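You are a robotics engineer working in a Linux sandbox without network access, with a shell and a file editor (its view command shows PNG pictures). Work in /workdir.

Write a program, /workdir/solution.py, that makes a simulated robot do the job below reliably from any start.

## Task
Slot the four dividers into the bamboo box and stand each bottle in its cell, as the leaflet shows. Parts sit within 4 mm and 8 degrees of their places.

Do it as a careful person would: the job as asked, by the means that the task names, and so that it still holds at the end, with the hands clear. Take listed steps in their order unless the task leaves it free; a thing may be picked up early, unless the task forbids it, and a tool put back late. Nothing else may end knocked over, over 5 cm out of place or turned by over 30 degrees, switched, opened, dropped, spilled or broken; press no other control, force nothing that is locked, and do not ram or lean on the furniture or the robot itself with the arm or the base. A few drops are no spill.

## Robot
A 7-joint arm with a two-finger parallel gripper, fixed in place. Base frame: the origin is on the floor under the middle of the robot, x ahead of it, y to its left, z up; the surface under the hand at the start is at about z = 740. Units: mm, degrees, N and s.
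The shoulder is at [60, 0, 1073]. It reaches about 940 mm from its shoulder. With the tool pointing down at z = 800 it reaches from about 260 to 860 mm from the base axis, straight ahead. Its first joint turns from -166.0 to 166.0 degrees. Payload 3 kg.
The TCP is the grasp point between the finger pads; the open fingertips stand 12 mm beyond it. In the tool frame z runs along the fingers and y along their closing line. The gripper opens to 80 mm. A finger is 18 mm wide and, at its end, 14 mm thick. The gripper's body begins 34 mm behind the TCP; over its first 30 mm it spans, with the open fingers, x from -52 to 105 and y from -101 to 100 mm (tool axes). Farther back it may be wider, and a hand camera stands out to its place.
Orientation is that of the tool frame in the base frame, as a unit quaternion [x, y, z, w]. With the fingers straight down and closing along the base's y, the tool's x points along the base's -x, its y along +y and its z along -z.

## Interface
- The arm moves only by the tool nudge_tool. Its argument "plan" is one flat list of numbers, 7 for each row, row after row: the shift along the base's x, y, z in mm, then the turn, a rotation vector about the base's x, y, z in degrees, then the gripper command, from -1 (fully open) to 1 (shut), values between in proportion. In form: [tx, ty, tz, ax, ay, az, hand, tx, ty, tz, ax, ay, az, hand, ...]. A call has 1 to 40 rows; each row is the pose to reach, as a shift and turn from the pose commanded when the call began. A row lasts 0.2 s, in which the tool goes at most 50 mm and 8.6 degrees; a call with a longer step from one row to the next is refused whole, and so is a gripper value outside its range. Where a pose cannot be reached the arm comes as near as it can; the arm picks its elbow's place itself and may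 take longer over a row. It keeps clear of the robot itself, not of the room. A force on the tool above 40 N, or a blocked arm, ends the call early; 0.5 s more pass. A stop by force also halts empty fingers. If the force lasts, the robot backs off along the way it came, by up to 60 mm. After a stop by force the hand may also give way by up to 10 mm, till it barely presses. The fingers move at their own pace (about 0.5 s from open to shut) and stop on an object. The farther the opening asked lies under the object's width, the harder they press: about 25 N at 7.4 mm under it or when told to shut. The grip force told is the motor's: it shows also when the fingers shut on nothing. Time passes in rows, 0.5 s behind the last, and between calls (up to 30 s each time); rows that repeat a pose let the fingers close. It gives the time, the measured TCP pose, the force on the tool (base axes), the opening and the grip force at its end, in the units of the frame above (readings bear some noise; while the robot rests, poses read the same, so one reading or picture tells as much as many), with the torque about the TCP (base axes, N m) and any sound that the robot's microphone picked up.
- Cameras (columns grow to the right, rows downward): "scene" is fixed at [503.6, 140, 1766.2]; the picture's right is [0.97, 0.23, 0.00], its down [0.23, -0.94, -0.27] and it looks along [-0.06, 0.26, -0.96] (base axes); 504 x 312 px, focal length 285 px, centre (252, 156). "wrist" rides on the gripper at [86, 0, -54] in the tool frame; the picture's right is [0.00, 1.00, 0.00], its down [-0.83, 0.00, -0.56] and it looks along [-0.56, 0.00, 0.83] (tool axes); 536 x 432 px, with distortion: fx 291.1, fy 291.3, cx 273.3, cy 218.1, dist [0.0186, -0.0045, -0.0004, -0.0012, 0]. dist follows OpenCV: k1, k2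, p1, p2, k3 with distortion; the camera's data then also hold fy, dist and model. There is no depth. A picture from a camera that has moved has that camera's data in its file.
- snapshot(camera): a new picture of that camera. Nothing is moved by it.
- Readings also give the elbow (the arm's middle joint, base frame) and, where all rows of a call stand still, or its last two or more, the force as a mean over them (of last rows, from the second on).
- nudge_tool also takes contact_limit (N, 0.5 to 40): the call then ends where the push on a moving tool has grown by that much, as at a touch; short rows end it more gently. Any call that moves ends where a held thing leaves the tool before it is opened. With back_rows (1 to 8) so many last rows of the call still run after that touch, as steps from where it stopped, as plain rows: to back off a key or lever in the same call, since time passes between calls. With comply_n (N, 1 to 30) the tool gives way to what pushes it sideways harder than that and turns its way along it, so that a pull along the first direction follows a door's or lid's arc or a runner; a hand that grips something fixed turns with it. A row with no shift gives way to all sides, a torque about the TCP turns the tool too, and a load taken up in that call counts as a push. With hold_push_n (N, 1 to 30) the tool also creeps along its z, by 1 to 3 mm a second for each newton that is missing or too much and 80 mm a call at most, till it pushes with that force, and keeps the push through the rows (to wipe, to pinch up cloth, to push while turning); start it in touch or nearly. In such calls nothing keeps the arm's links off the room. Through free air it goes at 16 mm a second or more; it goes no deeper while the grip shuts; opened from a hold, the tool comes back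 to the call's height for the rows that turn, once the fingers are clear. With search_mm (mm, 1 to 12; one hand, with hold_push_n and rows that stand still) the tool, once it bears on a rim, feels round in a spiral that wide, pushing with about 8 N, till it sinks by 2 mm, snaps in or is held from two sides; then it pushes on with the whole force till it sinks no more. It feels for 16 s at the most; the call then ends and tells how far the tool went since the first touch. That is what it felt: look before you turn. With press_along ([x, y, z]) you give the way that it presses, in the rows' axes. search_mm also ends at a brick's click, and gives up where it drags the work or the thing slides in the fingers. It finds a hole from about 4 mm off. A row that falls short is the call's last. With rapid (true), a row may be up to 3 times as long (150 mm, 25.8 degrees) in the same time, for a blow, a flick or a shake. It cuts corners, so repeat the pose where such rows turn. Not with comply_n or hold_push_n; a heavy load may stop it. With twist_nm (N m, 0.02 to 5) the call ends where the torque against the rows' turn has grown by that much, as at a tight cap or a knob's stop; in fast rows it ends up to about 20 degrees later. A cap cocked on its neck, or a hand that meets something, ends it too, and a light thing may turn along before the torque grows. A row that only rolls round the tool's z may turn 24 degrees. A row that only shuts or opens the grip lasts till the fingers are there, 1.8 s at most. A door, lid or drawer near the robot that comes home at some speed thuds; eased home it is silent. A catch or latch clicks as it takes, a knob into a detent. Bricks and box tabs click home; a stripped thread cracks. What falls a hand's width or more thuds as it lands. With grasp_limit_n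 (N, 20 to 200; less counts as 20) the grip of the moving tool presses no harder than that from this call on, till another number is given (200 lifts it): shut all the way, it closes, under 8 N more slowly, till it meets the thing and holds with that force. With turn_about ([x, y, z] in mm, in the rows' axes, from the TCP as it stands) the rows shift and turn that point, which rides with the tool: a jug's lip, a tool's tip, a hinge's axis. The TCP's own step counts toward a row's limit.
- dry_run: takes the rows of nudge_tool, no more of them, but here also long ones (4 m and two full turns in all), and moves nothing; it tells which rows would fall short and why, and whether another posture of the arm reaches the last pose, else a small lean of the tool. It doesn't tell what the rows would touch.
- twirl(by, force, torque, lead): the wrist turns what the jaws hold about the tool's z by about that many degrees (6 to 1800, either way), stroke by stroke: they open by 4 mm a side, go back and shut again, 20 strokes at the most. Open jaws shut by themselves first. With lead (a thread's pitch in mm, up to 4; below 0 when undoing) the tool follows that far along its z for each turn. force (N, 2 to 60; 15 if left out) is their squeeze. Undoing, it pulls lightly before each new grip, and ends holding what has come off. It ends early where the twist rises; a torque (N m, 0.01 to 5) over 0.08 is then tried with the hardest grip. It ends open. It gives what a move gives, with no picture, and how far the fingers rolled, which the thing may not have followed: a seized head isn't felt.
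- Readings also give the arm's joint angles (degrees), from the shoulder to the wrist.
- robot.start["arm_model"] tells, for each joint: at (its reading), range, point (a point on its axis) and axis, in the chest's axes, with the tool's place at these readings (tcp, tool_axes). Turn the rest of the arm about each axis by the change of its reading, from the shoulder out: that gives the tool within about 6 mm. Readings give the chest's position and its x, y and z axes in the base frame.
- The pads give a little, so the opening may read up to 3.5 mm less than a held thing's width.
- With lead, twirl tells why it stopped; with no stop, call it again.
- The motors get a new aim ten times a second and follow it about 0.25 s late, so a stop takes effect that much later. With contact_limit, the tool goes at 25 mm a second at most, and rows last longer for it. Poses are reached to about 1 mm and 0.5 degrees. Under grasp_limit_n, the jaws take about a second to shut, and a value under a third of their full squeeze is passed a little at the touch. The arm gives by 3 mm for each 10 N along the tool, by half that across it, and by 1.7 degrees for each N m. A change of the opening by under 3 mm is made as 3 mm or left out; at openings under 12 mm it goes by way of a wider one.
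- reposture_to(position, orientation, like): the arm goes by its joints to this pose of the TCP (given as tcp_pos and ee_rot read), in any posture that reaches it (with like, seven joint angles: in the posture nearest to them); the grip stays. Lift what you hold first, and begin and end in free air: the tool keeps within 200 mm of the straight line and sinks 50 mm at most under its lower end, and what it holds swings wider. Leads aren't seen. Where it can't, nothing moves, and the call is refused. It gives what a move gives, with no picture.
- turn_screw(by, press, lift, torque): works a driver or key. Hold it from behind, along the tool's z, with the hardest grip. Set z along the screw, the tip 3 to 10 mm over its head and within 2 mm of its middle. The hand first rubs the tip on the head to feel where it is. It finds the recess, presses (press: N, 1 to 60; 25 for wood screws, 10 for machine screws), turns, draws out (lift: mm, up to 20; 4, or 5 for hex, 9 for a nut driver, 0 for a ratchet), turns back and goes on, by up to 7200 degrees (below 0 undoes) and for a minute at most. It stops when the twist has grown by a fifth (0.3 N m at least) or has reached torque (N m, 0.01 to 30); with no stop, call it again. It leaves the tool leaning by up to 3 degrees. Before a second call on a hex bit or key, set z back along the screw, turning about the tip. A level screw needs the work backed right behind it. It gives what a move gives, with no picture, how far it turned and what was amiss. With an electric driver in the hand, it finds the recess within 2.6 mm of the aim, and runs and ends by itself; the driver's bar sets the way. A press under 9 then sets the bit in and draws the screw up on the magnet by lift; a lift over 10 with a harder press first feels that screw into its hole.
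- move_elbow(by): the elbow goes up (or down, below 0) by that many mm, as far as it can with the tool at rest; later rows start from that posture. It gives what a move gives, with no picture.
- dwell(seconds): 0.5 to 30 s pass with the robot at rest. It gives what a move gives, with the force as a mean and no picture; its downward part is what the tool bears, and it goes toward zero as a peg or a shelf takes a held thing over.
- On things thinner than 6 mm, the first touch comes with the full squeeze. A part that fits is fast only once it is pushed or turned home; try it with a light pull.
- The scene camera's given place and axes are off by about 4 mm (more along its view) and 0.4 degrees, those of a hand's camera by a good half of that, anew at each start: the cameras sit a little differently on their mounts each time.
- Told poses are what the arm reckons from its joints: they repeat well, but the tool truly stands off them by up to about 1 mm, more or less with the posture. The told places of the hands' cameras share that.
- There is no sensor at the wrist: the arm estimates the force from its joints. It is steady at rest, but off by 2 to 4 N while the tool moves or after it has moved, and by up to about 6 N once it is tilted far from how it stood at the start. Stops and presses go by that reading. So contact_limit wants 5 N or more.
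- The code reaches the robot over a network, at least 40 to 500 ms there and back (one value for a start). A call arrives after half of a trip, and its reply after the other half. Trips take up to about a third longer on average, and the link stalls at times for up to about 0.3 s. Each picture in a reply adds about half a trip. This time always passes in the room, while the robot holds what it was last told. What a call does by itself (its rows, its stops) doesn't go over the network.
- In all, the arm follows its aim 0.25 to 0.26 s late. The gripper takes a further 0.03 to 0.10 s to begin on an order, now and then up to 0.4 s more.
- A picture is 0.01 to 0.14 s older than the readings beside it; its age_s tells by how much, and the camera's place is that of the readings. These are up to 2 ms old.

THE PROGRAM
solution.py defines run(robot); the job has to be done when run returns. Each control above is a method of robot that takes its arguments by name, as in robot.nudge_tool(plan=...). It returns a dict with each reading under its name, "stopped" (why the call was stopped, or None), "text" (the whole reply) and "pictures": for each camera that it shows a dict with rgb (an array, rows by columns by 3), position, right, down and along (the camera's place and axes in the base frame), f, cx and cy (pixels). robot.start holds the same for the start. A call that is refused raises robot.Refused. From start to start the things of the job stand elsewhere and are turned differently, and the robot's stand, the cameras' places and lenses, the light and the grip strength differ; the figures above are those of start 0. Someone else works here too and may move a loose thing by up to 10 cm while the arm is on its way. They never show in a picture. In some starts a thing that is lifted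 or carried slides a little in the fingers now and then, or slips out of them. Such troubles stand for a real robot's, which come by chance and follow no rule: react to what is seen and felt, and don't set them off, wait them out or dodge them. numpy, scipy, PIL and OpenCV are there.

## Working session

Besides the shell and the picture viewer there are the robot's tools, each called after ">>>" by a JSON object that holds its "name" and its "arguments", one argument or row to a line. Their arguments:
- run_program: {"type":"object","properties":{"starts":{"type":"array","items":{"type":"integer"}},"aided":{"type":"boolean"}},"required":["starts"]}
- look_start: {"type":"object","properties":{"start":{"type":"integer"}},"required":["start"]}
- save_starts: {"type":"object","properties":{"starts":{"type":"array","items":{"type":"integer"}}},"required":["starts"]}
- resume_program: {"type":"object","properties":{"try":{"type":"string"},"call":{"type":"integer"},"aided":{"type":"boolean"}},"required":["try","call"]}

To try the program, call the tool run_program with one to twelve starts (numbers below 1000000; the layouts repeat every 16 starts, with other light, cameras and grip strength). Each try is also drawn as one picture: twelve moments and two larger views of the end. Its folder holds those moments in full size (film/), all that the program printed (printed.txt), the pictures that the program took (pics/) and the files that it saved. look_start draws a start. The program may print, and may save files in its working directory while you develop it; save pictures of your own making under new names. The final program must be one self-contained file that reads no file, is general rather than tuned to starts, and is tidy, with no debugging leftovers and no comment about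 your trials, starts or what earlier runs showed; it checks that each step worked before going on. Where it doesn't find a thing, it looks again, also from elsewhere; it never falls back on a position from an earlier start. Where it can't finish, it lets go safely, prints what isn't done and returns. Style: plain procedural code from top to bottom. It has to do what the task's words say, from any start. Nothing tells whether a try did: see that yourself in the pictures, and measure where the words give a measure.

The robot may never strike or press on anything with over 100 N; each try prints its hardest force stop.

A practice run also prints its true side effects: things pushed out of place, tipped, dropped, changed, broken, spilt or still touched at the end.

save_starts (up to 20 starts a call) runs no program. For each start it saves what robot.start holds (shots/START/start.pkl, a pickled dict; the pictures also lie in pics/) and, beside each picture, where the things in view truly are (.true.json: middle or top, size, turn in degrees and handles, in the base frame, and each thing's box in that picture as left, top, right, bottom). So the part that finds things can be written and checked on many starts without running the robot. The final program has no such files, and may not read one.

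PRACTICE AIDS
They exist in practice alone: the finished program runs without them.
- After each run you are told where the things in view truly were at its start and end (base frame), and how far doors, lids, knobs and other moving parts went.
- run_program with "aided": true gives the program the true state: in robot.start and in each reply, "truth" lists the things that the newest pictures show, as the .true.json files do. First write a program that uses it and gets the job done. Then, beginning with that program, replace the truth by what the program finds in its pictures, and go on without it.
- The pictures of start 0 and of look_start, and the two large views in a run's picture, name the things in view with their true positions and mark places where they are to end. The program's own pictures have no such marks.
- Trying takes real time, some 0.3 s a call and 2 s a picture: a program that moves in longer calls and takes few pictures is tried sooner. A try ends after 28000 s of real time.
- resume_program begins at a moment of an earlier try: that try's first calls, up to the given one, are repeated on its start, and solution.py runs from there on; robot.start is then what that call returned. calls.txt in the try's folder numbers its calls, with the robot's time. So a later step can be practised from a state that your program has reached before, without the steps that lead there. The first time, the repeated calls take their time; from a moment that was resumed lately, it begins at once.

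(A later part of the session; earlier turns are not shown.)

View /workdir/dev/a.png

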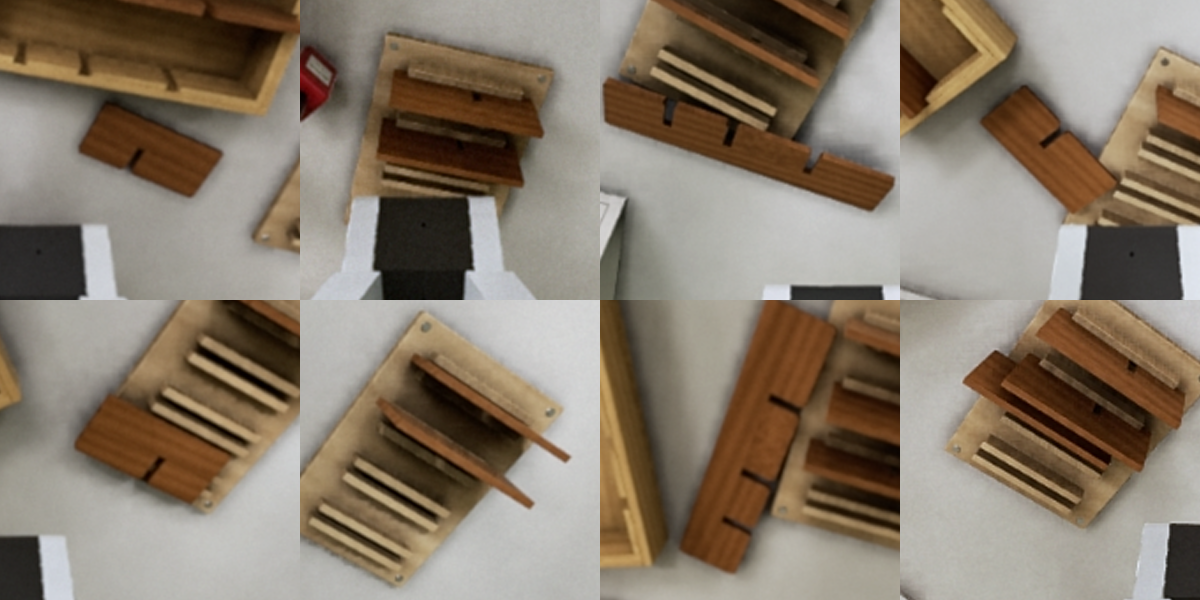

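```bash
cd /workdir; wc -l src/*.py; cat src/1_things.py
```

```text
  274 src/1_things.py
  375 src/2_sight.py
  165 src/3_arm.py
  549 src/4_job.py
 1363 total
"""Slot four dividers into a bamboo box and stand eight bottles in its cells.

Every thing is modelled as a few blocks. The wrist camera finds a thing roughly
by its colour and exactly by fitting the blocks' edges to the picture. The same
blocks serve to choose grasps that keep the hand clear. Poses are 4 x 4 matrices
in the base frame; a thing's origin is the middle of its foot. Units: mm, degrees.
"""
import itertools
from types import SimpleNamespace

import cv2
import numpy as np
from numpy.linalg import inv, norm
from scipy.ndimage import gaussian_filter, gaussian_filter1d
from scipy.spatial.transform import Rotation


class Trouble(Exception):
    """A step did not work out."""


# ---------------------------------------------------------------- poses

def motion(v):
    """The transform for a shift and a rotation vector, six numbers in all."""
    pose = np.eye(4)
    pose[:3, :3] = Rotation.from_rotvec(np.radians(v[3:])).as_matrix()
    pose[:3, 3] = v[:3]
    return pose


def frame(x=0.0, y=0.0, z=0.0, yaw=0.0):
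    return motion([x, y, z, 0, 0, yaw])


def turn_of(pose):
    return Rotation.from_matrix(pose[:3, :3]).as_rotvec(degrees=True)


def carry(pose, points):
    return np.asarray(points, float) @ pose[:3, :3].T + pose[:3, 3]


def shifted(pose, x=0.0, y=0.0, z=0.0):
    return frame(x, y, z) @ pose


def turned(pose, rotvec):
    """The pose turned about its own origin and the base's axes."""
    result = motion([0, 0, 0, *rotvec]) @ pose
    result[:3, 3] = pose[:3, 3]
    return result


def apart(a, b):
    """Distance and angle between two poses."""
    return norm(a[:3, 3] - b[:3, 3]), norm(turn_of(a @ inv(b)))


def heading(pose):
    return np.degrees(np.arctan2(-pose[0, 1], pose[1, 1]))


def wrap(angle):
    return (angle + 180) % 360 - 180


def hand_pose(x, y, z, yaw, pitch=0.0):
    """Fingers down, camera looking towards yaw; pitch swings the fingertips that way."""
    return frame(x, y, z, yaw) @ motion([0, 0, 0, 0, 180 - pitch, 0])


# ---------------------------------------------------------------- the things

TABLE = 740.0
SHOULDER = np.array([60.0, 0.0, 1073.0])
BOX_FLOOR, BOX_RIM, DIVIDER_HEIGHT = 8.0, 38.0, 46.0
GROOVES_X, GROOVE_Y = (-41.0, 16.0, 57.0), -8.0

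# Body length, width and height, cap radius and whole height.
BOTTLES = {
    "perfume": (46.7, 46.7, 58.0, 12.0, 88.0),
    "cleanser": (46.7, 46.7, 72.0, 11.1, 98.0),
    "foundation": (46.7, 30.6, 62.0, 10.1, 96.0),
    "sunscreen": (46.7, 30.6, 66.0, 10.6, 90.0),
    "cologne": (46.4, 30.4, 52.0, 11.0, 78.0),
    "hair oil": (46.4, 30.4, 50.0, 8.5, 84.0),
    "red polish": (30.2, 30.2, 44.0, 7.1, 80.0),
    "pink polish": (30.4, 30.4, 44.3, 7.5, 80.0),
}

# The leaflet's plan in its order: x, y and yaw in the box, whose name plate faces -y.
# A bottle's labels are on its two y faces.
PLAN = {
    "long divider": (0.0, GROOVE_Y, 0),
    "short divider 1": (GROOVES_X[0], 0.0, 90),
    "short divider 2": (GROOVES_X[1], 0.0, 90),
    "short divider 3": (GROOVES_X[2], 0.0, 90),
    "perfume": (-69.5, 20.5, 0),
    "cleanser": (-12.5, 20.5, 0),
    "foundation": (36.5, 20.5, 90),
    "sunscreen": (77.5, 20.5, 90),
    "cologne": (-69.5, -28.5, 0),
    "hair oil": (-12.5, -28.5, 0),
    "red polish": (36.5, -28.5, 0),
    "pink polish": (77.5, -28.5, 0),
}
DIVIDERS = [name for name in PLAN if name not in BOTTLES]
RACK_SLOTS = {name: frame(0, 60 - 40 * k, 8) for k, name in enumerate(DIVIDERS)}

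# How far a fit may take a thing from its rough pose: shifts, then turns.
STANDING = (4, 4, 0.03, 0.01, 0.01, 6)
LOOSE = (3, 3, 3, 2, 2, 3)

# Attitudes to try for a fallen bottle: all round, and those that give much the same outline.
ATTITUDES = Rotation.random(250, random_state=0)
QUARTER_TURNS = [motion([0, 0, 0, *turn]) @ frame(yaw=yaw) for yaw in (0, 90) for turn in (
    (0, 0, 0), (180, 0, 0), (90, 0, 0), (-90, 0, 0), (0, 90, 0), (0, -90, 0))]

# Hue, its spread, and the ranges of saturation and brightness, with the table as white.
COLOURS = {
    "perfume": (275, 22, 0.22, 1.1, 0.10, 2),
    "cleanser": (112, 34, 0.15, 0.75, 0.15, 2),
    "foundation": (30, 8, 0.22, 0.62, 0.35, 2),
    "sunscreen": (46, 8, 0.42, 1.1, 0.35, 2),
    "cologne": (220, 15, 0.28, 1.1, 0.10, 2),
    "hair oil": (24, 7, 0.56, 1.1, 0.33, 2),
    "red polish": (-1, 10, 0.45, 1.1, 0.12, 2),
    "pink polish": (-18, 22, 0.14, 0.56, 0.35, 2),
    "box": (36, 8, 0.30, 0.90, 0.15, 2),
    "full rack": (24, 8, 0.55, 1.1, 0.06, 0.72),
    **{name: (23, 7, 0.42, 1.1, 0.06, 2) for name in DIVIDERS},
}

# The sheet leans back on its stand. Its coloured spots, in mm on the sheet: the
# plan view at 0.6 of full size, and some bottles in the other drawings.
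SHEET = motion([0, 0, 6, -30, 0, 0])
SHEET_SPOTS = [(name, 100 + 0.6 * PLAN[name][0], 45 + 0.6 * PLAN[name][1] + dy)
               for name in BOTTLES for dy in (-8, 8)]
SHEET_SPOTS += [("perfume", -135, 69), ("cleanser", -108, 62), ("cologne", -140, 51),
                ("hair oil", -112, 45), ("cologne", -78, 143), ("hair oil", -59, 136),
                ("perfume", 131, 231), ("cleanser", 149, 229), ("red polish", 58, 134)]


def block(x0, x1, y0, y1, z0, z1, radius=0.0):
    """Middle, half sizes and edge radius."""
    return [(x0 + x1) / 2, (y0 + y1) / 2, (z0 + z1) / 2,
            abs(x1 - x0) / 2, abs(y1 - y0) / 2, abs(z1 - z0) / 2, radius]


def spans(half, cuts, width):
    """What is left of -half..half between cuts of that width."""
    ends = [-half] + [c + s * width / 2 for c in cuts for s in (-1, 1)] + [half]
    return list(zip(ends[::2], ends[1::2]))


def build_shapes():
    box = [block(-105.5, 105.5, -56.5, 56.5, 0, BOX_FLOOR)]
    for s in (-1, 1):
        box.append(block(-105.5, 105.5, s * 51, s * 56.5, 0, BOX_RIM))
        box.append(block(s * 100, s * 105.5, -56.5, 56.5, 0, BOX_RIM))
        for width, top in ((6, BOX_RIM - 3.5), (8.7, BOX_RIM)):
            box += [block(a, b, s * 46.5, s * 56.5, 0, top) for a, b in spans(100, GROOVES_X, width)]
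            box += [block(s * 95.5, s * 105.5, a, b, 0, top) for a, b in spans(51, [GROOVE_Y], width)]
    half, top = DIVIDER_HEIGHT / 2, DIVIDER_HEIGHT
    short = [block(-50, 50, -2.5, 2.5, half, top)]
    long = [block(-99, 99, -2.5, 2.5, 0, half)]
    for taper, cut in ((0, 3.5), (1.5, 0)):
        short += [block(a + taper, b - taper, -2.5, 2.5, cut, top - 3.5 + cut) for a, b in spans(50, [GROOVE_Y], 6)]
        long += [block(a + taper, b - taper, -2.5, 2.5, 3.5 - cut, top - cut) for a, b in spans(99, GROOVES_X, 6)]
    shapes = {name: long if name == "long divider" else short for name in DIVIDERS}
    shapes["box"] = box
    shapes["rack"] = [block(-60, 60, -85, 85, 0, 8)] + [
        block(-40, 40, slot[1, 3] + s * 3, slot[1, 3] + s * 8, 0, 20)
        for slot in RACK_SLOTS.values() for s in (-1, 1)]
    shapes["full rack"] = [np.add(b, [*RACK_SLOTS[name][:3, 3], 0, 0, 0, 0])
                           for name in DIVIDERS for b in shapes[name]]
    shapes["leaflet"] = [block(-215, 215, -3, 130, -5, 302)]
    for name, (length, width, body, cap, height) in BOTTLES.items():
        shapes[name] = [block(-length / 2, length / 2, -width / 2, width / 2, 0, body, 5),
                        block(-cap, cap, -cap, cap, body, height, cap)]
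    return {name: np.array(blocks, float) for name, blocks in shapes.items()}


def rests_of(name):
    """The ways a bottle can rest over a spot on the table: standing, on a face, on a side."""
    length, width, body = BOTTLES[name][:3]
    lying = motion([0, 0, width / 2, 90, 0, 0]), motion([0, 0, length / 2, 0, 90, 0])
    return [frame()] + [pose @ frame(z=-body / 2) for pose in lying]


def stands(pose):
    return pose[2, 2] > 0.7


def level(pose):
    """How far a fit may take a thing that rests on the table, in its own six directions."""
    up = np.abs(pose[2, :3])
    return *(4.03 - 4 * up), *(0.01 + 6 * up)


def finger_blocks(opening):
    steps = ((9, 0, 14, -8, 12), (10, 3, 20, -21, -8), (11, 6, 27, -34, -21))
    return np.array([block(-x, x, s * (opening / 2 + y0), s * (opening / 2 + y1), z0, z1)
                     for x, y0, y1, z0, z1 in steps for s in (-1, 1)])


def depth_outside(points, blocks):
    """Distance of each point from the nearest block, negative inside."""
    radius = blocks[:, 6]
    q = np.abs(points[:, None] - blocks[:, :3]) - blocks[:, 3:6]
    side = q[..., :2] + radius[:, None]
    side = norm(np.maximum(side, 0), axis=2) + np.minimum(side.max(2), 0) - radius
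    q = np.stack([side, q[..., 2]], 2)
    return (norm(np.maximum(q, 0), axis=2) + np.minimum(q.max(2), 0)).min(1)


def edge_samples(blocks):
    """Points along the true edges: place, direction, both face normals, radius, is-cap."""
    rows, axes = [], np.eye(3)
    for b, k, s1, s2 in itertools.product(blocks, range(3), (-1, 1), (-1, 1)):
        half, radius = b[3:6], b[6]
        is_cap = radius >= half[0]
        if is_cap and k != 2:
            continue
        n1, n2 = s1 * axes[(k + 1) % 3], s2 * axes[(k + 2) % 3]
        reach = half[k] - (3 if is_cap else radius + 1.5)
        for t in np.linspace(-reach, reach, max(5 if half[k] == 2.5 else 3, int(reach / 1.6))):
            place = b[:3] + (n1 + n2) * (half - radius) + t * axes[k]
            rows.append([*place, *axes[k], *n1, *n2, radius, is_cap])
    rows = np.array(rows)
    across = 0.3 * (rows[:, 6:9] - rows[:, 9:12])
    free = np.minimum(depth_outside(rows[:, :3] + across, blocks),
                      depth_outside(rows[:, :3] - across, blocks)) > 0.1
    return rows[free | (rows[:, 12] > 0)]


def bottle_marks(name):
    """More edge points of a bottle: round the top and the foot of its cap, and round its labels."""
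    length, width, body, cap, height = BOTTLES[name]
    x, y, z = np.eye(3)
    rows = []
    for angle in np.radians(np.arange(0, 360, 15)):
        out = np.cos(angle) * x + np.sin(angle) * y
        rows.append([*((cap - 1.5) * out + (height - 1.5) * z), *np.cross(z, out), *out, *z, 1.5, 1])
        rows.append([*(cap * out + body * z), *np.cross(z, out), *out, *out, 0, 1])
    half = (length / 2 - 5.4) * x, 9 * z
    for face, side, (along, across) in itertools.product((y, -y), (-1, 1), (half, half[::-1])):
        for t in np.linspace(-0.8, 0.8, int(norm(along) / 2)):
            place = width / 2 * face + 0.533 * body * z + side * across + t * along
            rows.append([*place, *along / norm(along), *face, *face, 0, 1])
    return np.array(rows)


def surface_points(blocks, step):
    points = []
    for b in blocks:
        grid = np.array(list(itertools.product(
            *[np.linspace(-1, 1, int(np.ceil(2 * h / step)) + 1) for h in b[3:6]])))
        points.append(b[:3] + grid[np.abs(grid).max(1) == 1] * b[3:6])
    return np.vstack(points)


SHAPES = build_shapes()
EDGES = {name: edge_samples(SHAPES[name]) for name in COLOURS}
EDGES.update({name: np.vstack([EDGES[name], bottle_marks(name)]) for name in BOTTLES})
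HAND_POINTS = np.vstack([
    surface_points(np.array([block(-21, 21, -102, 102, -50, -34),
                             block(-52, -21, -19, 19, -50, -34),
                             block(68, 107, -16, 16, -60, -40)]), 8),
    surface_points(np.array([block(-21, 21, -102, 102, -100, -50),
                             block(-52, 107, -19, 19, -90, -60),
                             block(-50, 70, -90, 90, -160, -105),
                             block(-50, 50, -50, 50, -260, -160)]), 25)])
```

```bash
cd /workdir; cat src/2_sight.py
```

```text
# ---------------------------------------------------------------- pictures

def make_view(picture, camera, hand, opening):
    """A white-balanced picture with what is known of the camera and the hand."""
    rgb = picture["rgb"].astype(np.float32)
    some = rgb[::4, ::4].reshape(-1, 3)
    top = some.max(1)
    pale = some[(top - some.min(1) <= 0.3 * top) & (top < 253)]
    white = np.median(pale[pale.sum(1) >= np.percentile(pale.sum(1), 55)], axis=0)
    rgb /= np.maximum(white, 1)
    smooth = cv2.GaussianBlur(rgb, (0, 0), 0.6)
    dy, dx = np.gradient(smooth, axis=(0, 1)) / (0.15 + gaussian_filter(rgb.mean(2), 1.5))[..., None]
    slopes = np.dstack([(dx * dx).sum(2), (dx * dy).sum(2), (dy * dy).sum(2)])
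    return {"rgb": rgb, "hsv": cv2.cvtColor(smooth, cv2.COLOR_RGB2HSV), "slopes": slopes,
            "camera": camera, "hand": hand, "opening": opening, "tints": {},
            "focal": np.array([picture["f"], picture.get("fy", picture["f"])]),
            "centre": np.array([picture["cx"], picture["cy"]]),
            "dist": picture.get("dist", np.zeros(5))}


def project(view, points, camera=None):
    """Pixel positions of points in the base frame."""
    p = carry(inv(view["camera"] if camera is None else camera), points)
    depth = np.maximum(p[..., 2], 1e-3)
    x, y = np.clip(p[..., 0] / depth, -3, 3), np.clip(p[..., 1] / depth, -3, 3)
    k1, k2, p1, p2, k3 = view["dist"]
    r2 = x * x + y * y
    gain = 1 + r2 * (k1 + np.minimum(r2, 2) * (k2 + r2 * k3))
    return view["centre"] + view["focal"] * np.stack(
        [x * gain + 2 * p1 * x * y + p2 * (r2 + 2 * x * x),
         y * gain + 2 * p2 * x * y + p1 * (r2 + 2 * y * y)], -1)


def sample(image, pixels):
    """Values at a 2-D array of pixel positions; zero beyond the picture."""
    pixels = pixels.astype(np.float32)
    return cv2.remap(image, pixels[..., 0], pixels[..., 1], cv2.INTER_LINEAR)


def tint(view, name):
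    """Two layers: how much each pixel has the thing's colour, and whether it counts."""
    colour = COLOURS[name]
    if colour not in view["tints"]:
        hue, spread, sat0, sat1, val0, val1 = colour
        h, s, v = cv2.split(view["hsv"])
        like = np.exp(-(wrap(h - hue) / spread) ** 4)
        washed = 0.5 * like * np.clip(0.5 + (s - 0.6 * sat0) / 0.06, 0, 1) * (s < sat1) * (v > val0) * (name in BOTTLES)
        for margin in (s - sat0, sat1 - s, v - val0, val1 - v):
            like *= np.clip(0.5 + margin / 0.1, 0, 1)
        like = np.maximum(like, washed)
        counts = np.ones_like(like)
        for b in finger_blocks(view["opening"]):
            corners = project(view, carry(view["hand"], surface_points([b], 100)))
            cv2.fillConvexPoly(counts, cv2.convexHull(corners.astype(np.int32)), 0)
        view["tints"][colour] = np.dstack([like * counts, counts])
    return view["tints"][colour]


def hidden(eye, points, pose, blocks, grow):
    """Which points have one of the blocks, grown by so much, between them and the eye."""
    back = inv(pose)
    start = carry(back, eye)
    rays = (carry(back, points) - start)[:, None]
    rays = np.where(np.abs(rays) < 1e-9, 1e-9, rays)
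    half = blocks[:, 3:6] + np.reshape(grow, (-1, 1))
    a, b = (blocks[:, :3] - half - start) / rays, (blocks[:, :3] + half - start) / rays
    enter, leave = np.minimum(a, b).max(2), np.maximum(a, b).min(2)
    return ((enter < leave) & (enter < 1) & (leave > 0)).any(1)


def visible_edges(view, name, pose, others):
    """Edge points that the camera sees, in the thing's frame, with their direction, the way
    out of the thing, and whether its colour ends there."""
    edges, blocks = EDGES[name], SHAPES[name]
    eye = view["camera"][:3, 3]
    n1, n2, radius = edges[:, 6:9], edges[:, 9:12], edges[:, 12:13]
    to_eye = carry(inv(pose), eye) - edges[:, :3]
    a, b = (to_eye * n1).sum(1, keepdims=True), (to_eye * n2).sum(1, keepdims=True)
    far = np.hypot(a, b) + 1e-9
    rim = ((a > radius) != (b > radius))[:, 0]
    crease = ((a > 0) & (b > 0) & (radius == 0))[:, 0]
    outward = (np.abs(b) * n1 + np.abs(a) * n2 + radius * (a * n1 + b * n2) / far) / far
    outward /= norm(outward, axis=1, keepdims=True) + 1e-9
    local = edges[:, :3] + radius * outward
    points = carry(pose, local)
    pixels = project(view, points)
    keep = (rim | crease) & (pixels > 5).all(1) & (pixels < np.array(view["rgb"].shape[1::-1]) - 6).all(1)
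    covers = [(pose, blocks, -0.1 - 0.32 * blocks[:, 6]),
              (view["hand"], finger_blocks(view["opening"]), 0.5)]
    covers += [(at, SHAPES[other], 0.8) for other, at in others.items()]
    for at, cover, grow in covers:
        keep[keep] = ~hidden(eye, points[keep], at, cover, grow)
    beyond = 3 * carry(pose, local + 3 * outward)[keep] - 2 * eye
    outline = rim[keep] & (edges[keep, 13] == 0) & ~hidden(eye, beyond, pose, blocks, -0.32 * blocks[:, 6])
    return local[keep], edges[keep, 3:6], outward[keep], outline


# ---------------------------------------------------------------- finding things

def outline_scores(views, name, pose, others, shifts):
    """For each shift of the pose: its colour just inside the outline less that outside."""
    sums = np.zeros((2, len(shifts), 2))
    for view in views:
        local, _, outward, outline = visible_edges(view, name, pose, others)
        if outline.sum() < 8:
            continue
        stride = 1 + outline.sum() // 60
        local, outward = local[outline][::stride], outward[outline][::stride]
        for side, depth in ((0, -2.5), (0, -7), (1, 4)):
            points = carry(pose, local + depth * outward)
            sums[side] += sample(tint(view, name), project(view, points + shifts[:, None])).sum(1)
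    inside, outside = sums[..., 0] / (sums[..., 1] + [[10], [5]])
    return inside - outside


def edge_scores(views, name, pose, others, shifts):
    """For each shift of the pose: how strong the pictures' edges are along the thing's own."""
    total, count = np.zeros(len(shifts)), 10
    for view in views:
        local, direction, _, _ = visible_edges(view, name, pose, others)
        if len(local) == 0:
            continue
        stride = 1 + len(local) // 400
        points = carry(pose, local[::stride])
        along = project(view, carry(pose, (local + direction)[::stride])) - project(view, points)
        x, y = (along / (norm(along, axis=1, keepdims=True) + 1e-9)).T
        slopes = sample(view["slopes"], project(view, points + shifts[:, None]))
        across = np.sqrt(np.abs((slopes * np.stack([y * y, -2 * x * y, x * x], 1)).sum(2)))
        total += (across / (across + 0.05)).sum(1)
        count += len(points)
    return total / count


def best_pose(score, pose, shift, turn, steps, plane=None):
    """Try a grid of shifts and turns in a plane (level, if none is given).
    Gives the best pose and its score."""
    plane = frame(*carry(pose, (0, 0, 25))) if plane is None else plane
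    line = np.linspace(-shift, shift, steps[0])
    shifts = np.array([(x, y, 0) for x in line for y in line]) @ plane[:3, :3].T
    best = (pose, -1.0)
    for angle in np.linspace(-turn, turn, steps[1]) if steps[1] > 1 else [0]:
        trial = plane @ frame(yaw=angle) @ inv(plane) @ pose
        scores = score(trial, shifts)
        if scores.max() > best[1]:
            best = (shifted(trial, *shifts[scores.argmax()]), scores.max())
    return best


def home_in(views, name, pose, others, shift, turn, plane=None):
    """Rough pose of a thing by its colour, within so much of a guess, and the score."""
    def score(trial, shifts):
        return outline_scores(views, name, trial, others, shifts)

    step = min(15 if name in BOTTLES and plane is None else 6, turn)
    pose, _ = best_pose(score, pose, shift, turn, (11, 2 * int(turn / step) + 1), plane)
    pose, _ = best_pose(score, pose, max(shift / 3, 3), step, (7, 5), plane)
    return best_pose(score, pose, 2, step / 3, (5, 5), plane)


def sweep(views, probes, yaws, count, centre, radius):
    """The best poses round the centre for a pattern of probes: colour, point, weight."""
    line = np.arange(-radius - 200, radius + 200, 5.0)
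    xs, ys = np.meshgrid(centre[0] + line, centre[1] + line)
    maps = {}
    for name, z in {(name, point[2]) for name, point, _ in probes}:
        points = np.dstack([xs, ys, np.full_like(xs, TABLE + z)])
        total = sum(sample(tint(view, name), project(view, points)) for view in views)
        maps[name, z] = gaussian_filter(total[..., 0] / np.maximum(total[..., 1], 1), 0.7)
    best, best_yaw = np.zeros_like(xs), np.zeros_like(xs)
    for yaw in yaws:
        cells = np.rint(carry(frame(yaw=yaw), [p[1] for p in probes])[:, 1::-1] / 5).astype(int)
        score = sum(weight * np.roll(maps[name, point[2]], -cell, (0, 1))
                    for (name, point, weight), cell in zip(probes, cells))
        best, best_yaw = np.maximum(score, best), np.where(score > best, yaw, best_yaw)
    best[np.hypot(xs - centre[0], ys - centre[1]) > radius] = 0
    poses = []
    while len(poses) < count and best.max() > 0.05:
        k = np.unravel_index(best.argmax(), best.shape)
        poses.append(frame(xs[k], ys[k], TABLE, best_yaw[k]))
        best[np.hypot(xs - xs[k], ys - ys[k]) < 35] = 0
    return poses


def likely_spots(views, name, rest, centre, radius):
    """Places on the table where a patch of the thing's colour and shape shows."""
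    if name in BOTTLES:
        height, blocks = 2 * carry(rest, SHAPES[name][0, :3])[2] - 12, SHAPES[name][:1]
    else:
        height, blocks = 32 if name == "box" else 40, SHAPES[name]
    line = np.arange(-160, 161, 5.0)
    points = np.array([(x, y, height) for x in line for y in line])
    depth = depth_outside(carry(inv(rest), points), blocks)
    probes = []
    for part, weight in ((points[depth < 0], 1), (points[(depth > 20) & (depth < 30)], -0.8)):
        part = part[np.random.default_rng(0).permutation(len(part))[:32]]
        probes += [(name, point, weight / len(part)) for point in part]
    if name in BOTTLES:
        return sweep(views, probes, range(0, 180, 45), 3 + int(radius / 80), centre, radius)
    return sweep(views, probes, range(0, 360, 6), 3, centre, radius)


def find_leaflet(views):
    """Pose of the sheet, from its coloured spots, and how well it agrees."""
    sheet = frame(-100, -22, 0) @ SHEET
    probes = [(name, carry(sheet, (x, 0, z)), 1 / len(SHEET_SPOTS)) for name, x, z in SHEET_SPOTS]

    def score(trial, shifts):
        sums = sum(sample(tint(view, name), project(view, carry(trial, point) + shifts[None]))[0]
                   for view in views for name, point, _ in probes)
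        return sums[:, 0] / (sums[:, 1] + 10)

    found = [best_pose(score, pose, 8, 8, (9, 9))
             for pose in sweep(views, probes, range(0, 360, 6), 3, SHOULDER, 1100)]
    pose, value = max(found, key=lambda f: f[1], default=(frame(), 0))
    return pose @ sheet, 0.8 * value


def match_edges(view, name, pose, others, reach):
    """Pair the model's edge points with the picture's edges within reach (pixels)."""
    local, direction, outward, outline = visible_edges(view, name, pose, others)
    if len(local) == 0:
        return local, np.zeros((0, 2)), np.zeros((0, 2)), np.zeros(0)
    pixels = project(view, carry(pose, local))
    along = project(view, carry(pose, local + direction)) - pixels
    along /= norm(along, axis=1, keepdims=True) + 1e-9
    normal = along[:, ::-1] * [1, -1]
    out = project(view, carry(pose, local + outward)) - pixels
    normal[(normal * out).sum(1) < 0] *= -1
    steps = np.arange(-reach - 2.5, reach + 2.6, 0.5)
    lines = pixels[:, None] + steps[:, None] * normal[:, None]
    lines = np.clip(lines, 1.5, np.array(view["rgb"].shape[1::-1]) - 2.5)
    profile = sum(sample(view["rgb"], lines + k * along[:, None]) for k in (-1.2, 0, 1.2)) / 3
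    slope = norm(gaussian_filter1d(profile, 1.5, axis=1, order=1), axis=2)
    slope /= 0.15 + gaussian_filter1d(profile.mean(2), 3, axis=1)
    like = sample(tint(view, name), lines)[..., 0]
    ending = np.clip(np.roll(like, 5, 1) - np.roll(like, -5, 1), 0, 1)
    merit = slope * np.exp(-0.5 * (steps / reach) ** 2) * np.where(outline[:, None], 0.25 + ending, 1)
    merit *= (slope >= np.roll(slope, 1, 1)) & (slope >= np.roll(slope, -1, 1)) & (np.abs(steps) <= reach)
    row, k = np.arange(len(local)), np.clip(merit.argmax(1), 1, len(steps) - 2)
    before, peak, after = (slope[row, k + d] for d in (-1, 0, 1))
    offset = steps[k] + np.clip(0.25 * (before - after) / np.minimum(before - 2 * peak + after, -1e-9), -1, 1)
    weight = np.clip((peak - 0.008) / 0.035, 0, 1) * (merit[row, k] > 0)
    return local, pixels + offset[:, None] * normal, normal, weight


def fit(views, name, pose, others, leeway, reaches=(5, 3.5, 2.5, 2), mount_leeway=None, pivot=(0, 0, 0)):
    """Fit the thing's edges to the pictures. leeway says how far the pose may be off in each
    of its own six directions; with mount_leeway the camera's mount is fitted as well.
    Gives the pose, the share of edge points that agree, and the mount's change."""
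    spread = np.array([*leeway, *(mount_leeway or ())], float)
    cameras = [view["camera"] for view in views]
    x = np.zeros(len(spread))

    def unpack(x):
        return pose @ frame(*pivot) @ motion(x[:6]) @ inv(frame(*pivot)), motion(x[6:]) if mount_leeway else np.eye(4)

    def errors(x):
        at, mount = unpack(x)
        return np.concatenate([((project(view, carry(at, local), camera @ mount) - found) * normal).sum(1)
                               for view, camera, (local, found, normal, _) in zip(views, cameras, matches)])

    for reach in reaches:
        at, mount = unpack(x)
        matches = [match_edges({**view, "camera": camera @ mount}, name, at, others, reach)
                   for view, camera in zip(views, cameras)]
        strength = np.concatenate([m[3] for m in matches])
        error = errors(x)
        slopes = np.array([errors(x + 1e-3 * e) - error for e in np.eye(len(x))]).T / 1e-3
        step = np.zeros(len(x))
        for scale in (0.6, 0.4, 0.25, 0.25):
            weight = strength / (1 + ((error + slopes @ step) / (scale * reach)) ** 2) ** 2
            step = -np.linalg.solve(slopes.T @ (slopes * weight[:, None]) + np.diag(spread ** -2),
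                                    slopes.T @ (weight * error) + x / spread ** 2)
        x = x + step
    agree = (np.abs(errors(x)) < 1.1) & (strength > 0.3)
    at, mount = unpack(x)
    return at, agree.sum() / (len(agree) + 5), mount


def refit(views, name, guess, others, leeway, shift, turn, plane=None):
    """Fit from the guess and from the best pose of a fine grid round it, so that a neighbouring
    edge is not taken for the right one. Gives the pose and the share of edges that agree."""
    def score(trial, shifts):
        return edge_scores(views, name, trial, others, shifts)

    step, turn_step = (1.5, 6) if name in BOTTLES else (1, 1)
    grid, _ = best_pose(score, guess, shift, turn, (2 * int(shift / step) + 1, 2 * int(turn / turn_step) + 1), plane)
    fits = [fit(views, name, start, others, leeway)[:2] for start in (guess, grid)]
    return max(fits, key=lambda f: f[1] * score(f[0], np.zeros((1, 3)))[0])


def label_vote(views, name, pose, others):
    """Above zero if a square bottle's y faces are pale in the middle, below if its x faces are."""
    width, body = BOTTLES[name][1:3]
    patch = [(x, width / 2, 0.533 * body + z) for z in (-13, 13, -5, 0, 5) for x in (-6, 0, 6)]
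    vote = 0
    for view, quarter in itertools.product(views, range(4)):
        face = pose @ frame(yaw=90 * quarter)
        eye, points = view["camera"][:3, 3], carry(face, patch)
        pixels = project(view, points)[None]
        saturation = sample(view["hsv"], pixels)[0, :, 1]
        covered = any(hidden(eye, points, at, SHAPES[other], 1).any() for other, at in others.items())
        if not covered and sample(tint(view, name), pixels)[0, :, 1].min() > 0.9:
            facing = (eye - points[10]) @ face[:3, 1] / norm(eye - points[10])
            paler = 0.82 - saturation[6:].mean() / (saturation[:6].mean() + 0.01)
            vote += (-1) ** quarter * max(facing - 0.15, 0) * np.clip(paler, -0.12, 0.12)
    return vote


def colour_share(views, name, pose, others):
    """How well the thing's colour fills its outline in the pictures."""
    return outline_scores(views, name, pose, others, np.zeros((1, 3)))[0]


def sharpen(views, name, rough, others):
    """Exact pose of a resting thing from its rough one, and how well it agrees with the pictures."""
    grid = (6, 1) if name not in BOTTLES else (9, 90 if stands(rough) else 12)
    pose, share = refit(views, name, rough, others, level(rough), *grid)
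    if name in BOTTLES and BOTTLES[name][0] == BOTTLES[name][1] and stands(pose):
        quarters = [pose @ frame(yaw=yaw) for yaw in (0, 90, 180, 270)]
        pose = min(quarters, key=lambda q: apart(q, rough)[1] / 5e4 - label_vote(views, name, q, others))
        pose, share, _ = fit(views, name, pose, others, level(pose))
    return pose, share * colour_share(views, name, pose, others)


def search(views, name, others, centre, radius, rest=frame()):
    """Best pose of a thing that rests so within the radius, and how well it agrees."""
    rough = [home_in(views, name, spot @ rest, others, *((15, 90) if name in BOTTLES else (25, 18)))
             for spot in likely_spots(views, name, rest, centre, radius)
             if name not in BOTTLES or elbow_room(spot, others) > 8]
    rough.sort(key=lambda r: -r[1])
    poses = [pose for pose, score in rough[:3] if score > 0.6 * rough[0][1]]
    if not stands(rest):
        middle = frame(*SHAPES[name][0, :3])
        poses += [turned(pose @ middle, (0, 0, 180)) @ inv(middle) for pose in poses]
    return max((sharpen(views, name, pose, others) for pose in poses), key=lambda f: f[1], default=(None, 0))


def search_anyhow(views, name, others, centre, radius):
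    """Best pose of a bottle at any height and in any attitude, and how well it agrees."""
    line = np.arange(-radius, radius, 8.0)
    points = np.stack(np.meshgrid(centre[0] + line, centre[1] + line, TABLE + np.arange(15, 130, 8.0)), -1)
    sums = sum(sample(tint(view, name), project(view, points.reshape(len(line), -1, 3))) for view in views)
    filled = gaussian_filter((sums[..., 0] / np.maximum(sums[..., 1], 2)).reshape(points.shape[:3]), 1.4)
    middle = frame(*SHAPES[name][0, :3])
    grid = np.array(list(itertools.product((-2, -1, 0, 1, 2), repeat=3)))

    def best_of(poses, step):
        scores = [outline_scores(views, name, pose @ inv(middle), others, step * grid) for pose in poses]
        found = [(shifted(pose, *step * grid[s.argmax()]), s.max()) for pose, s in zip(poses, scores)]
        return sorted(found, key=lambda f: -f[1])

    rough = []
    for _ in range(2):
        peak = points.reshape(-1, 3)[filled.argmax()]
        filled[norm(points - peak, axis=-1) < 50] = 0
        rough += best_of([motion([*peak, *turn]) for turn in ATTITUDES.as_rotvec(degrees=True)], 6)
    found = []
    for pose, _ in sorted(rough, key=lambda f: -f[1])[:4]:
        for turn, step in ((10, 3), (10, 2), (5, 1.5)):
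            pose = best_of([turned(pose, turn * way) for way in grid if abs(way).max() < 2], step)[0][0]
        for quarter in QUARTER_TURNS:
            at, share, _ = fit(views, name, pose @ quarter @ inv(middle), others, (4, 4, 4, 6, 6, 6),
                               (7, 5, 3.5, 2.5, 2), pivot=middle[:3, 3])
            found.append((at, share * colour_share(views, name, at, others)))
    return max(found, key=lambda f: f[1])


def elbow_room(pose, others):
    """How far a spot on the table is from the other things."""
    column = pose[:3, 3] + [[0, 0, 4], [0, 0, 35]]
    return min((depth_outside(carry(inv(at), column), SHAPES[other]).min()
                for other, at in others.items()), default=1000)
```

```bash
cd /workdir; cat src/3_arm.py
```

```text
# ---------------------------------------------------------------- the arm

CRUISE = TABLE + 210


def bearing(pose):
    """Distance and direction of a pose from the shoulder, seen from above."""
    x, y = pose[:2, 3] - SHOULDER[:2]
    return np.hypot(x, y), np.degrees(np.arctan2(y, x))


def roll_of(hand):
    """The wrist's roll for an upright hand; its joint turns freely from about -119 to 209."""
    return wrap(heading(hand) - bearing(hand)[1] - 45) + 45


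def wrist_of(hand):
    """With the elbow up: the wrist's distance from the shoulder, how far the hand is bent down
    from the forearm, and how far its roll is from the middle of its range."""
    axis = hand[:3, 2]
    forearm = flange = hand[:3, 3] - 207 * axis - SHOULDER
    for _ in range(2):
        out = forearm - (forearm @ axis) * axis
        wrist = flange - 88 * out / (norm(out) + 1e-9)
        stretch, across = norm(wrist), norm(wrist[:2])
        corner = np.arccos(min((stretch ** 2 + 393 ** 2 - 327 ** 2) / (2 * 393 * stretch), 1))
        slope = np.arctan2(wrist[2], across) - corner - np.radians(12)
        forearm, below = (np.array([*np.cos(a) * wrist[:2] / across, np.sin(a)]) for a in (slope, slope - np.pi / 2))
    x, y = forearm @ hand[:3, :2]
    roll = roll_of(hand) + wrap(np.degrees(np.arctan2(-y, -x)) - roll_of(hand))
    return stretch, np.degrees(np.arcsin(axis @ below)), max(abs(roll - 45), abs(roll_of(hand) - 45))


def reachable(hand):
    stretch, bend, roll = wrist_of(hand)
    return 250 < stretch < (713 if roll < 164 else 660) and bend > 0 and roll < 185


def cruising(hand):
    return shifted(hand, z=max(CRUISE - hand[2, 3], 0))


def viewpoint(hand):
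    """The pose at cruising height, drawn back along the fingers if the arm reaches there."""
    back = hand @ frame(z=(CRUISE - hand[2, 3]) / hand[2, 2])
    return back if reachable(back) else cruising(hand)


def gaps(job, hand, opening):
    """The least distance between the hand and each thing near it."""
    points = carry(hand, np.vstack([HAND_POINTS, surface_points(finger_blocks(opening), 5)]))
    result = {"table": points[:, 2].min() - TABLE}
    for name, pose in job.poses.items():
        local, blocks = carry(inv(pose), points), SHAPES[name]
        low, high = (blocks[:, :3] - blocks[:, 3:6]).min(0), (blocks[:, :3] + blocks[:, 3:6]).max(0)
        near = local[((local > low - 20) & (local < high + 20)).all(1)]
        if len(near):
            result[name] = depth_outside(near, blocks).min()
    return result


def drawn_in(job, hand):
    """The pose at cruising height, upright and near enough to the robot for the hand to turn freely."""
    pitch = np.degrees(np.arcsin(np.clip(hand[2, 0], -0.31, 0.31)))
    hand = cruising(hand_pose(*hand[:3, 3], heading(hand), -pitch))
    sheet = job.poses.get("leaflet")
    while bearing(hand)[0] > 700 or (
            sheet is not None and bearing(hand)[0] > 400 and carry(inv(sheet), hand[:3, 3])[1] > -190):
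        hand = shifted(hand, *(10 * (SHOULDER[:2] - hand[:2, 3]) / bearing(hand)[0]))
    return hand


def take_reading(job, reading):
    job.reading = reading
    job.hand = frame(*reading["tcp_pos"])
    job.hand[:3, :3] = Rotation.from_quat(reading["ee_rot"]).as_matrix()


def step_between(a, b):
    return np.array([*(b[:3, 3] - a[:3, 3]), *turn_of(b @ inv(a))])


def stepped(pose, step):
    return shifted(turned(pose, step[3:]), *step[:3])


def nudge(job, rows, **options):
    """Send rows. The next ones start from job.aim, which follows the noisy readings only part way."""
    plan = [float(value) for row in rows for value in (*row, 1 - job.opening / 40)]
    take_reading(job, job.robot.nudge_tool(plan=plan, **options))
    aim = stepped(job.aim, rows[-1])
    miss = step_between(aim, job.hand)
    job.aim = job.hand if job.reading["stopped"] or norm(miss) > 2.5 else stepped(aim, 0.35 * miss)
    dbg('move', np.round(rows[-1], 1), 'err', vec(inv(aim) @ job.hand), 'F', job.reading['force'], np.round(job.reading['joint angles']).astype(int), 'w', job.reading['width'], (job.reading['stopped'] or '')[:60]) #dbg
    if job.held and job.reading["width"] < job.held_width - 2.5:
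        job.poses[job.held] = job.hand @ job.in_hand
        lose(job, job.held)
        job.held = None
        raise Trouble("it slipped out of the fingers")


def set_opening(job, opening):
    job.opening = opening
    nudge(job, [np.zeros(6)])


def move(job, target, pace=30):
    """Go straight to the target through free air, by about pace mm a row."""
    step = step_between(job.aim, target)
    count = min(int(max(norm(step[:3]) / pace, norm(step[3:]) / 5.5)) + 1, 40)
    shares = np.arange(1, count + 1) / count
    nudge(job, np.outer(shares ** 2 * (3 - 2 * shares), step))
    distance, angle = apart(job.hand, target)
    if job.reading["stopped"] or distance > 8 or angle > 5:
        raise Trouble(f"the arm did not get there ({job.reading['stopped'] or 'out of reach'})")


def feel_down(job, target, pace, sway=(0, 0, 0)):
    """Go gently to the target, swaying to and fro on the way. False if a touch stopped it."""
    step = step_between(job.aim, target)
    count = min(int(max(norm(step[:3]) / pace, norm(step[3:]) / 3)) + 1, 40)
    rows = np.outer(np.arange(1, count + 1) / count, step)
    rows[:-1, :3] += np.outer(np.sin(np.arange(1, count) * np.pi / 3), sway)
    nudge(job, rows, contact_limit=9)
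    if not job.reading["stopped"] and apart(job.hand, target)[0] > 8:
        raise Trouble("the arm did not get there (out of reach)")
    return not job.reading["stopped"]


def rise(job):
    """Straight up to cruising height, slowly at first."""
    if job.hand[2, 3] < TABLE + 110:
        move(job, shifted(job.aim, z=35), pace=6)
    if job.hand[2, 3] < CRUISE - 5:
        move(job, cruising(job.aim))


def mind_elbow(job):
    """Raise the elbow if it has wandered sideways, where the shoulder would run out of turn."""
    lift, twist = np.radians(job.reading["joint angles"][1:3])
    if abs(np.sin(lift) * np.sin(twist)) > 0.2:
        dbg('ELBOW', job.reading["joint angles"], job.reading["elbow"]) #dbg
        take_reading(job, job.robot.move_elbow(by=200))
        dbg('ELBOW after', job.reading["joint angles"], job.reading["elbow"], vec(inv(job.aim) @ job.hand), job.reading['width']) #dbg


def travel(job, target):
    """Up, over everything and round within the wrist's range, to a pose at cruising height."""
    rise(job)
    joint = -job.reading["joint angles"][6]
    roll = joint + wrap(roll_of(job.hand) - joint)
    turn = roll_of(target) - roll + wrap(bearing(target)[1] - bearing(job.hand)[1])
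    stops = []
    if abs(turn) > 12 or apart(job.hand, target)[0] > 120:
        first, last = drawn_in(job, job.hand), drawn_in(job, target)
        count = int(abs(turn) / 150) + 1
        stops = [first] + [shifted(turned(first, [0, 0, turn * k / count]),
                                   *((last - first)[:3, 3] * k / count)) for k in range(1, count)] + [last]
    for stop in stops + [target]:
        distance, angle = apart(job.hand, stop)
        if distance > 3 or angle > 1.5:
            move(job, stop)
            mind_elbow(job)
```

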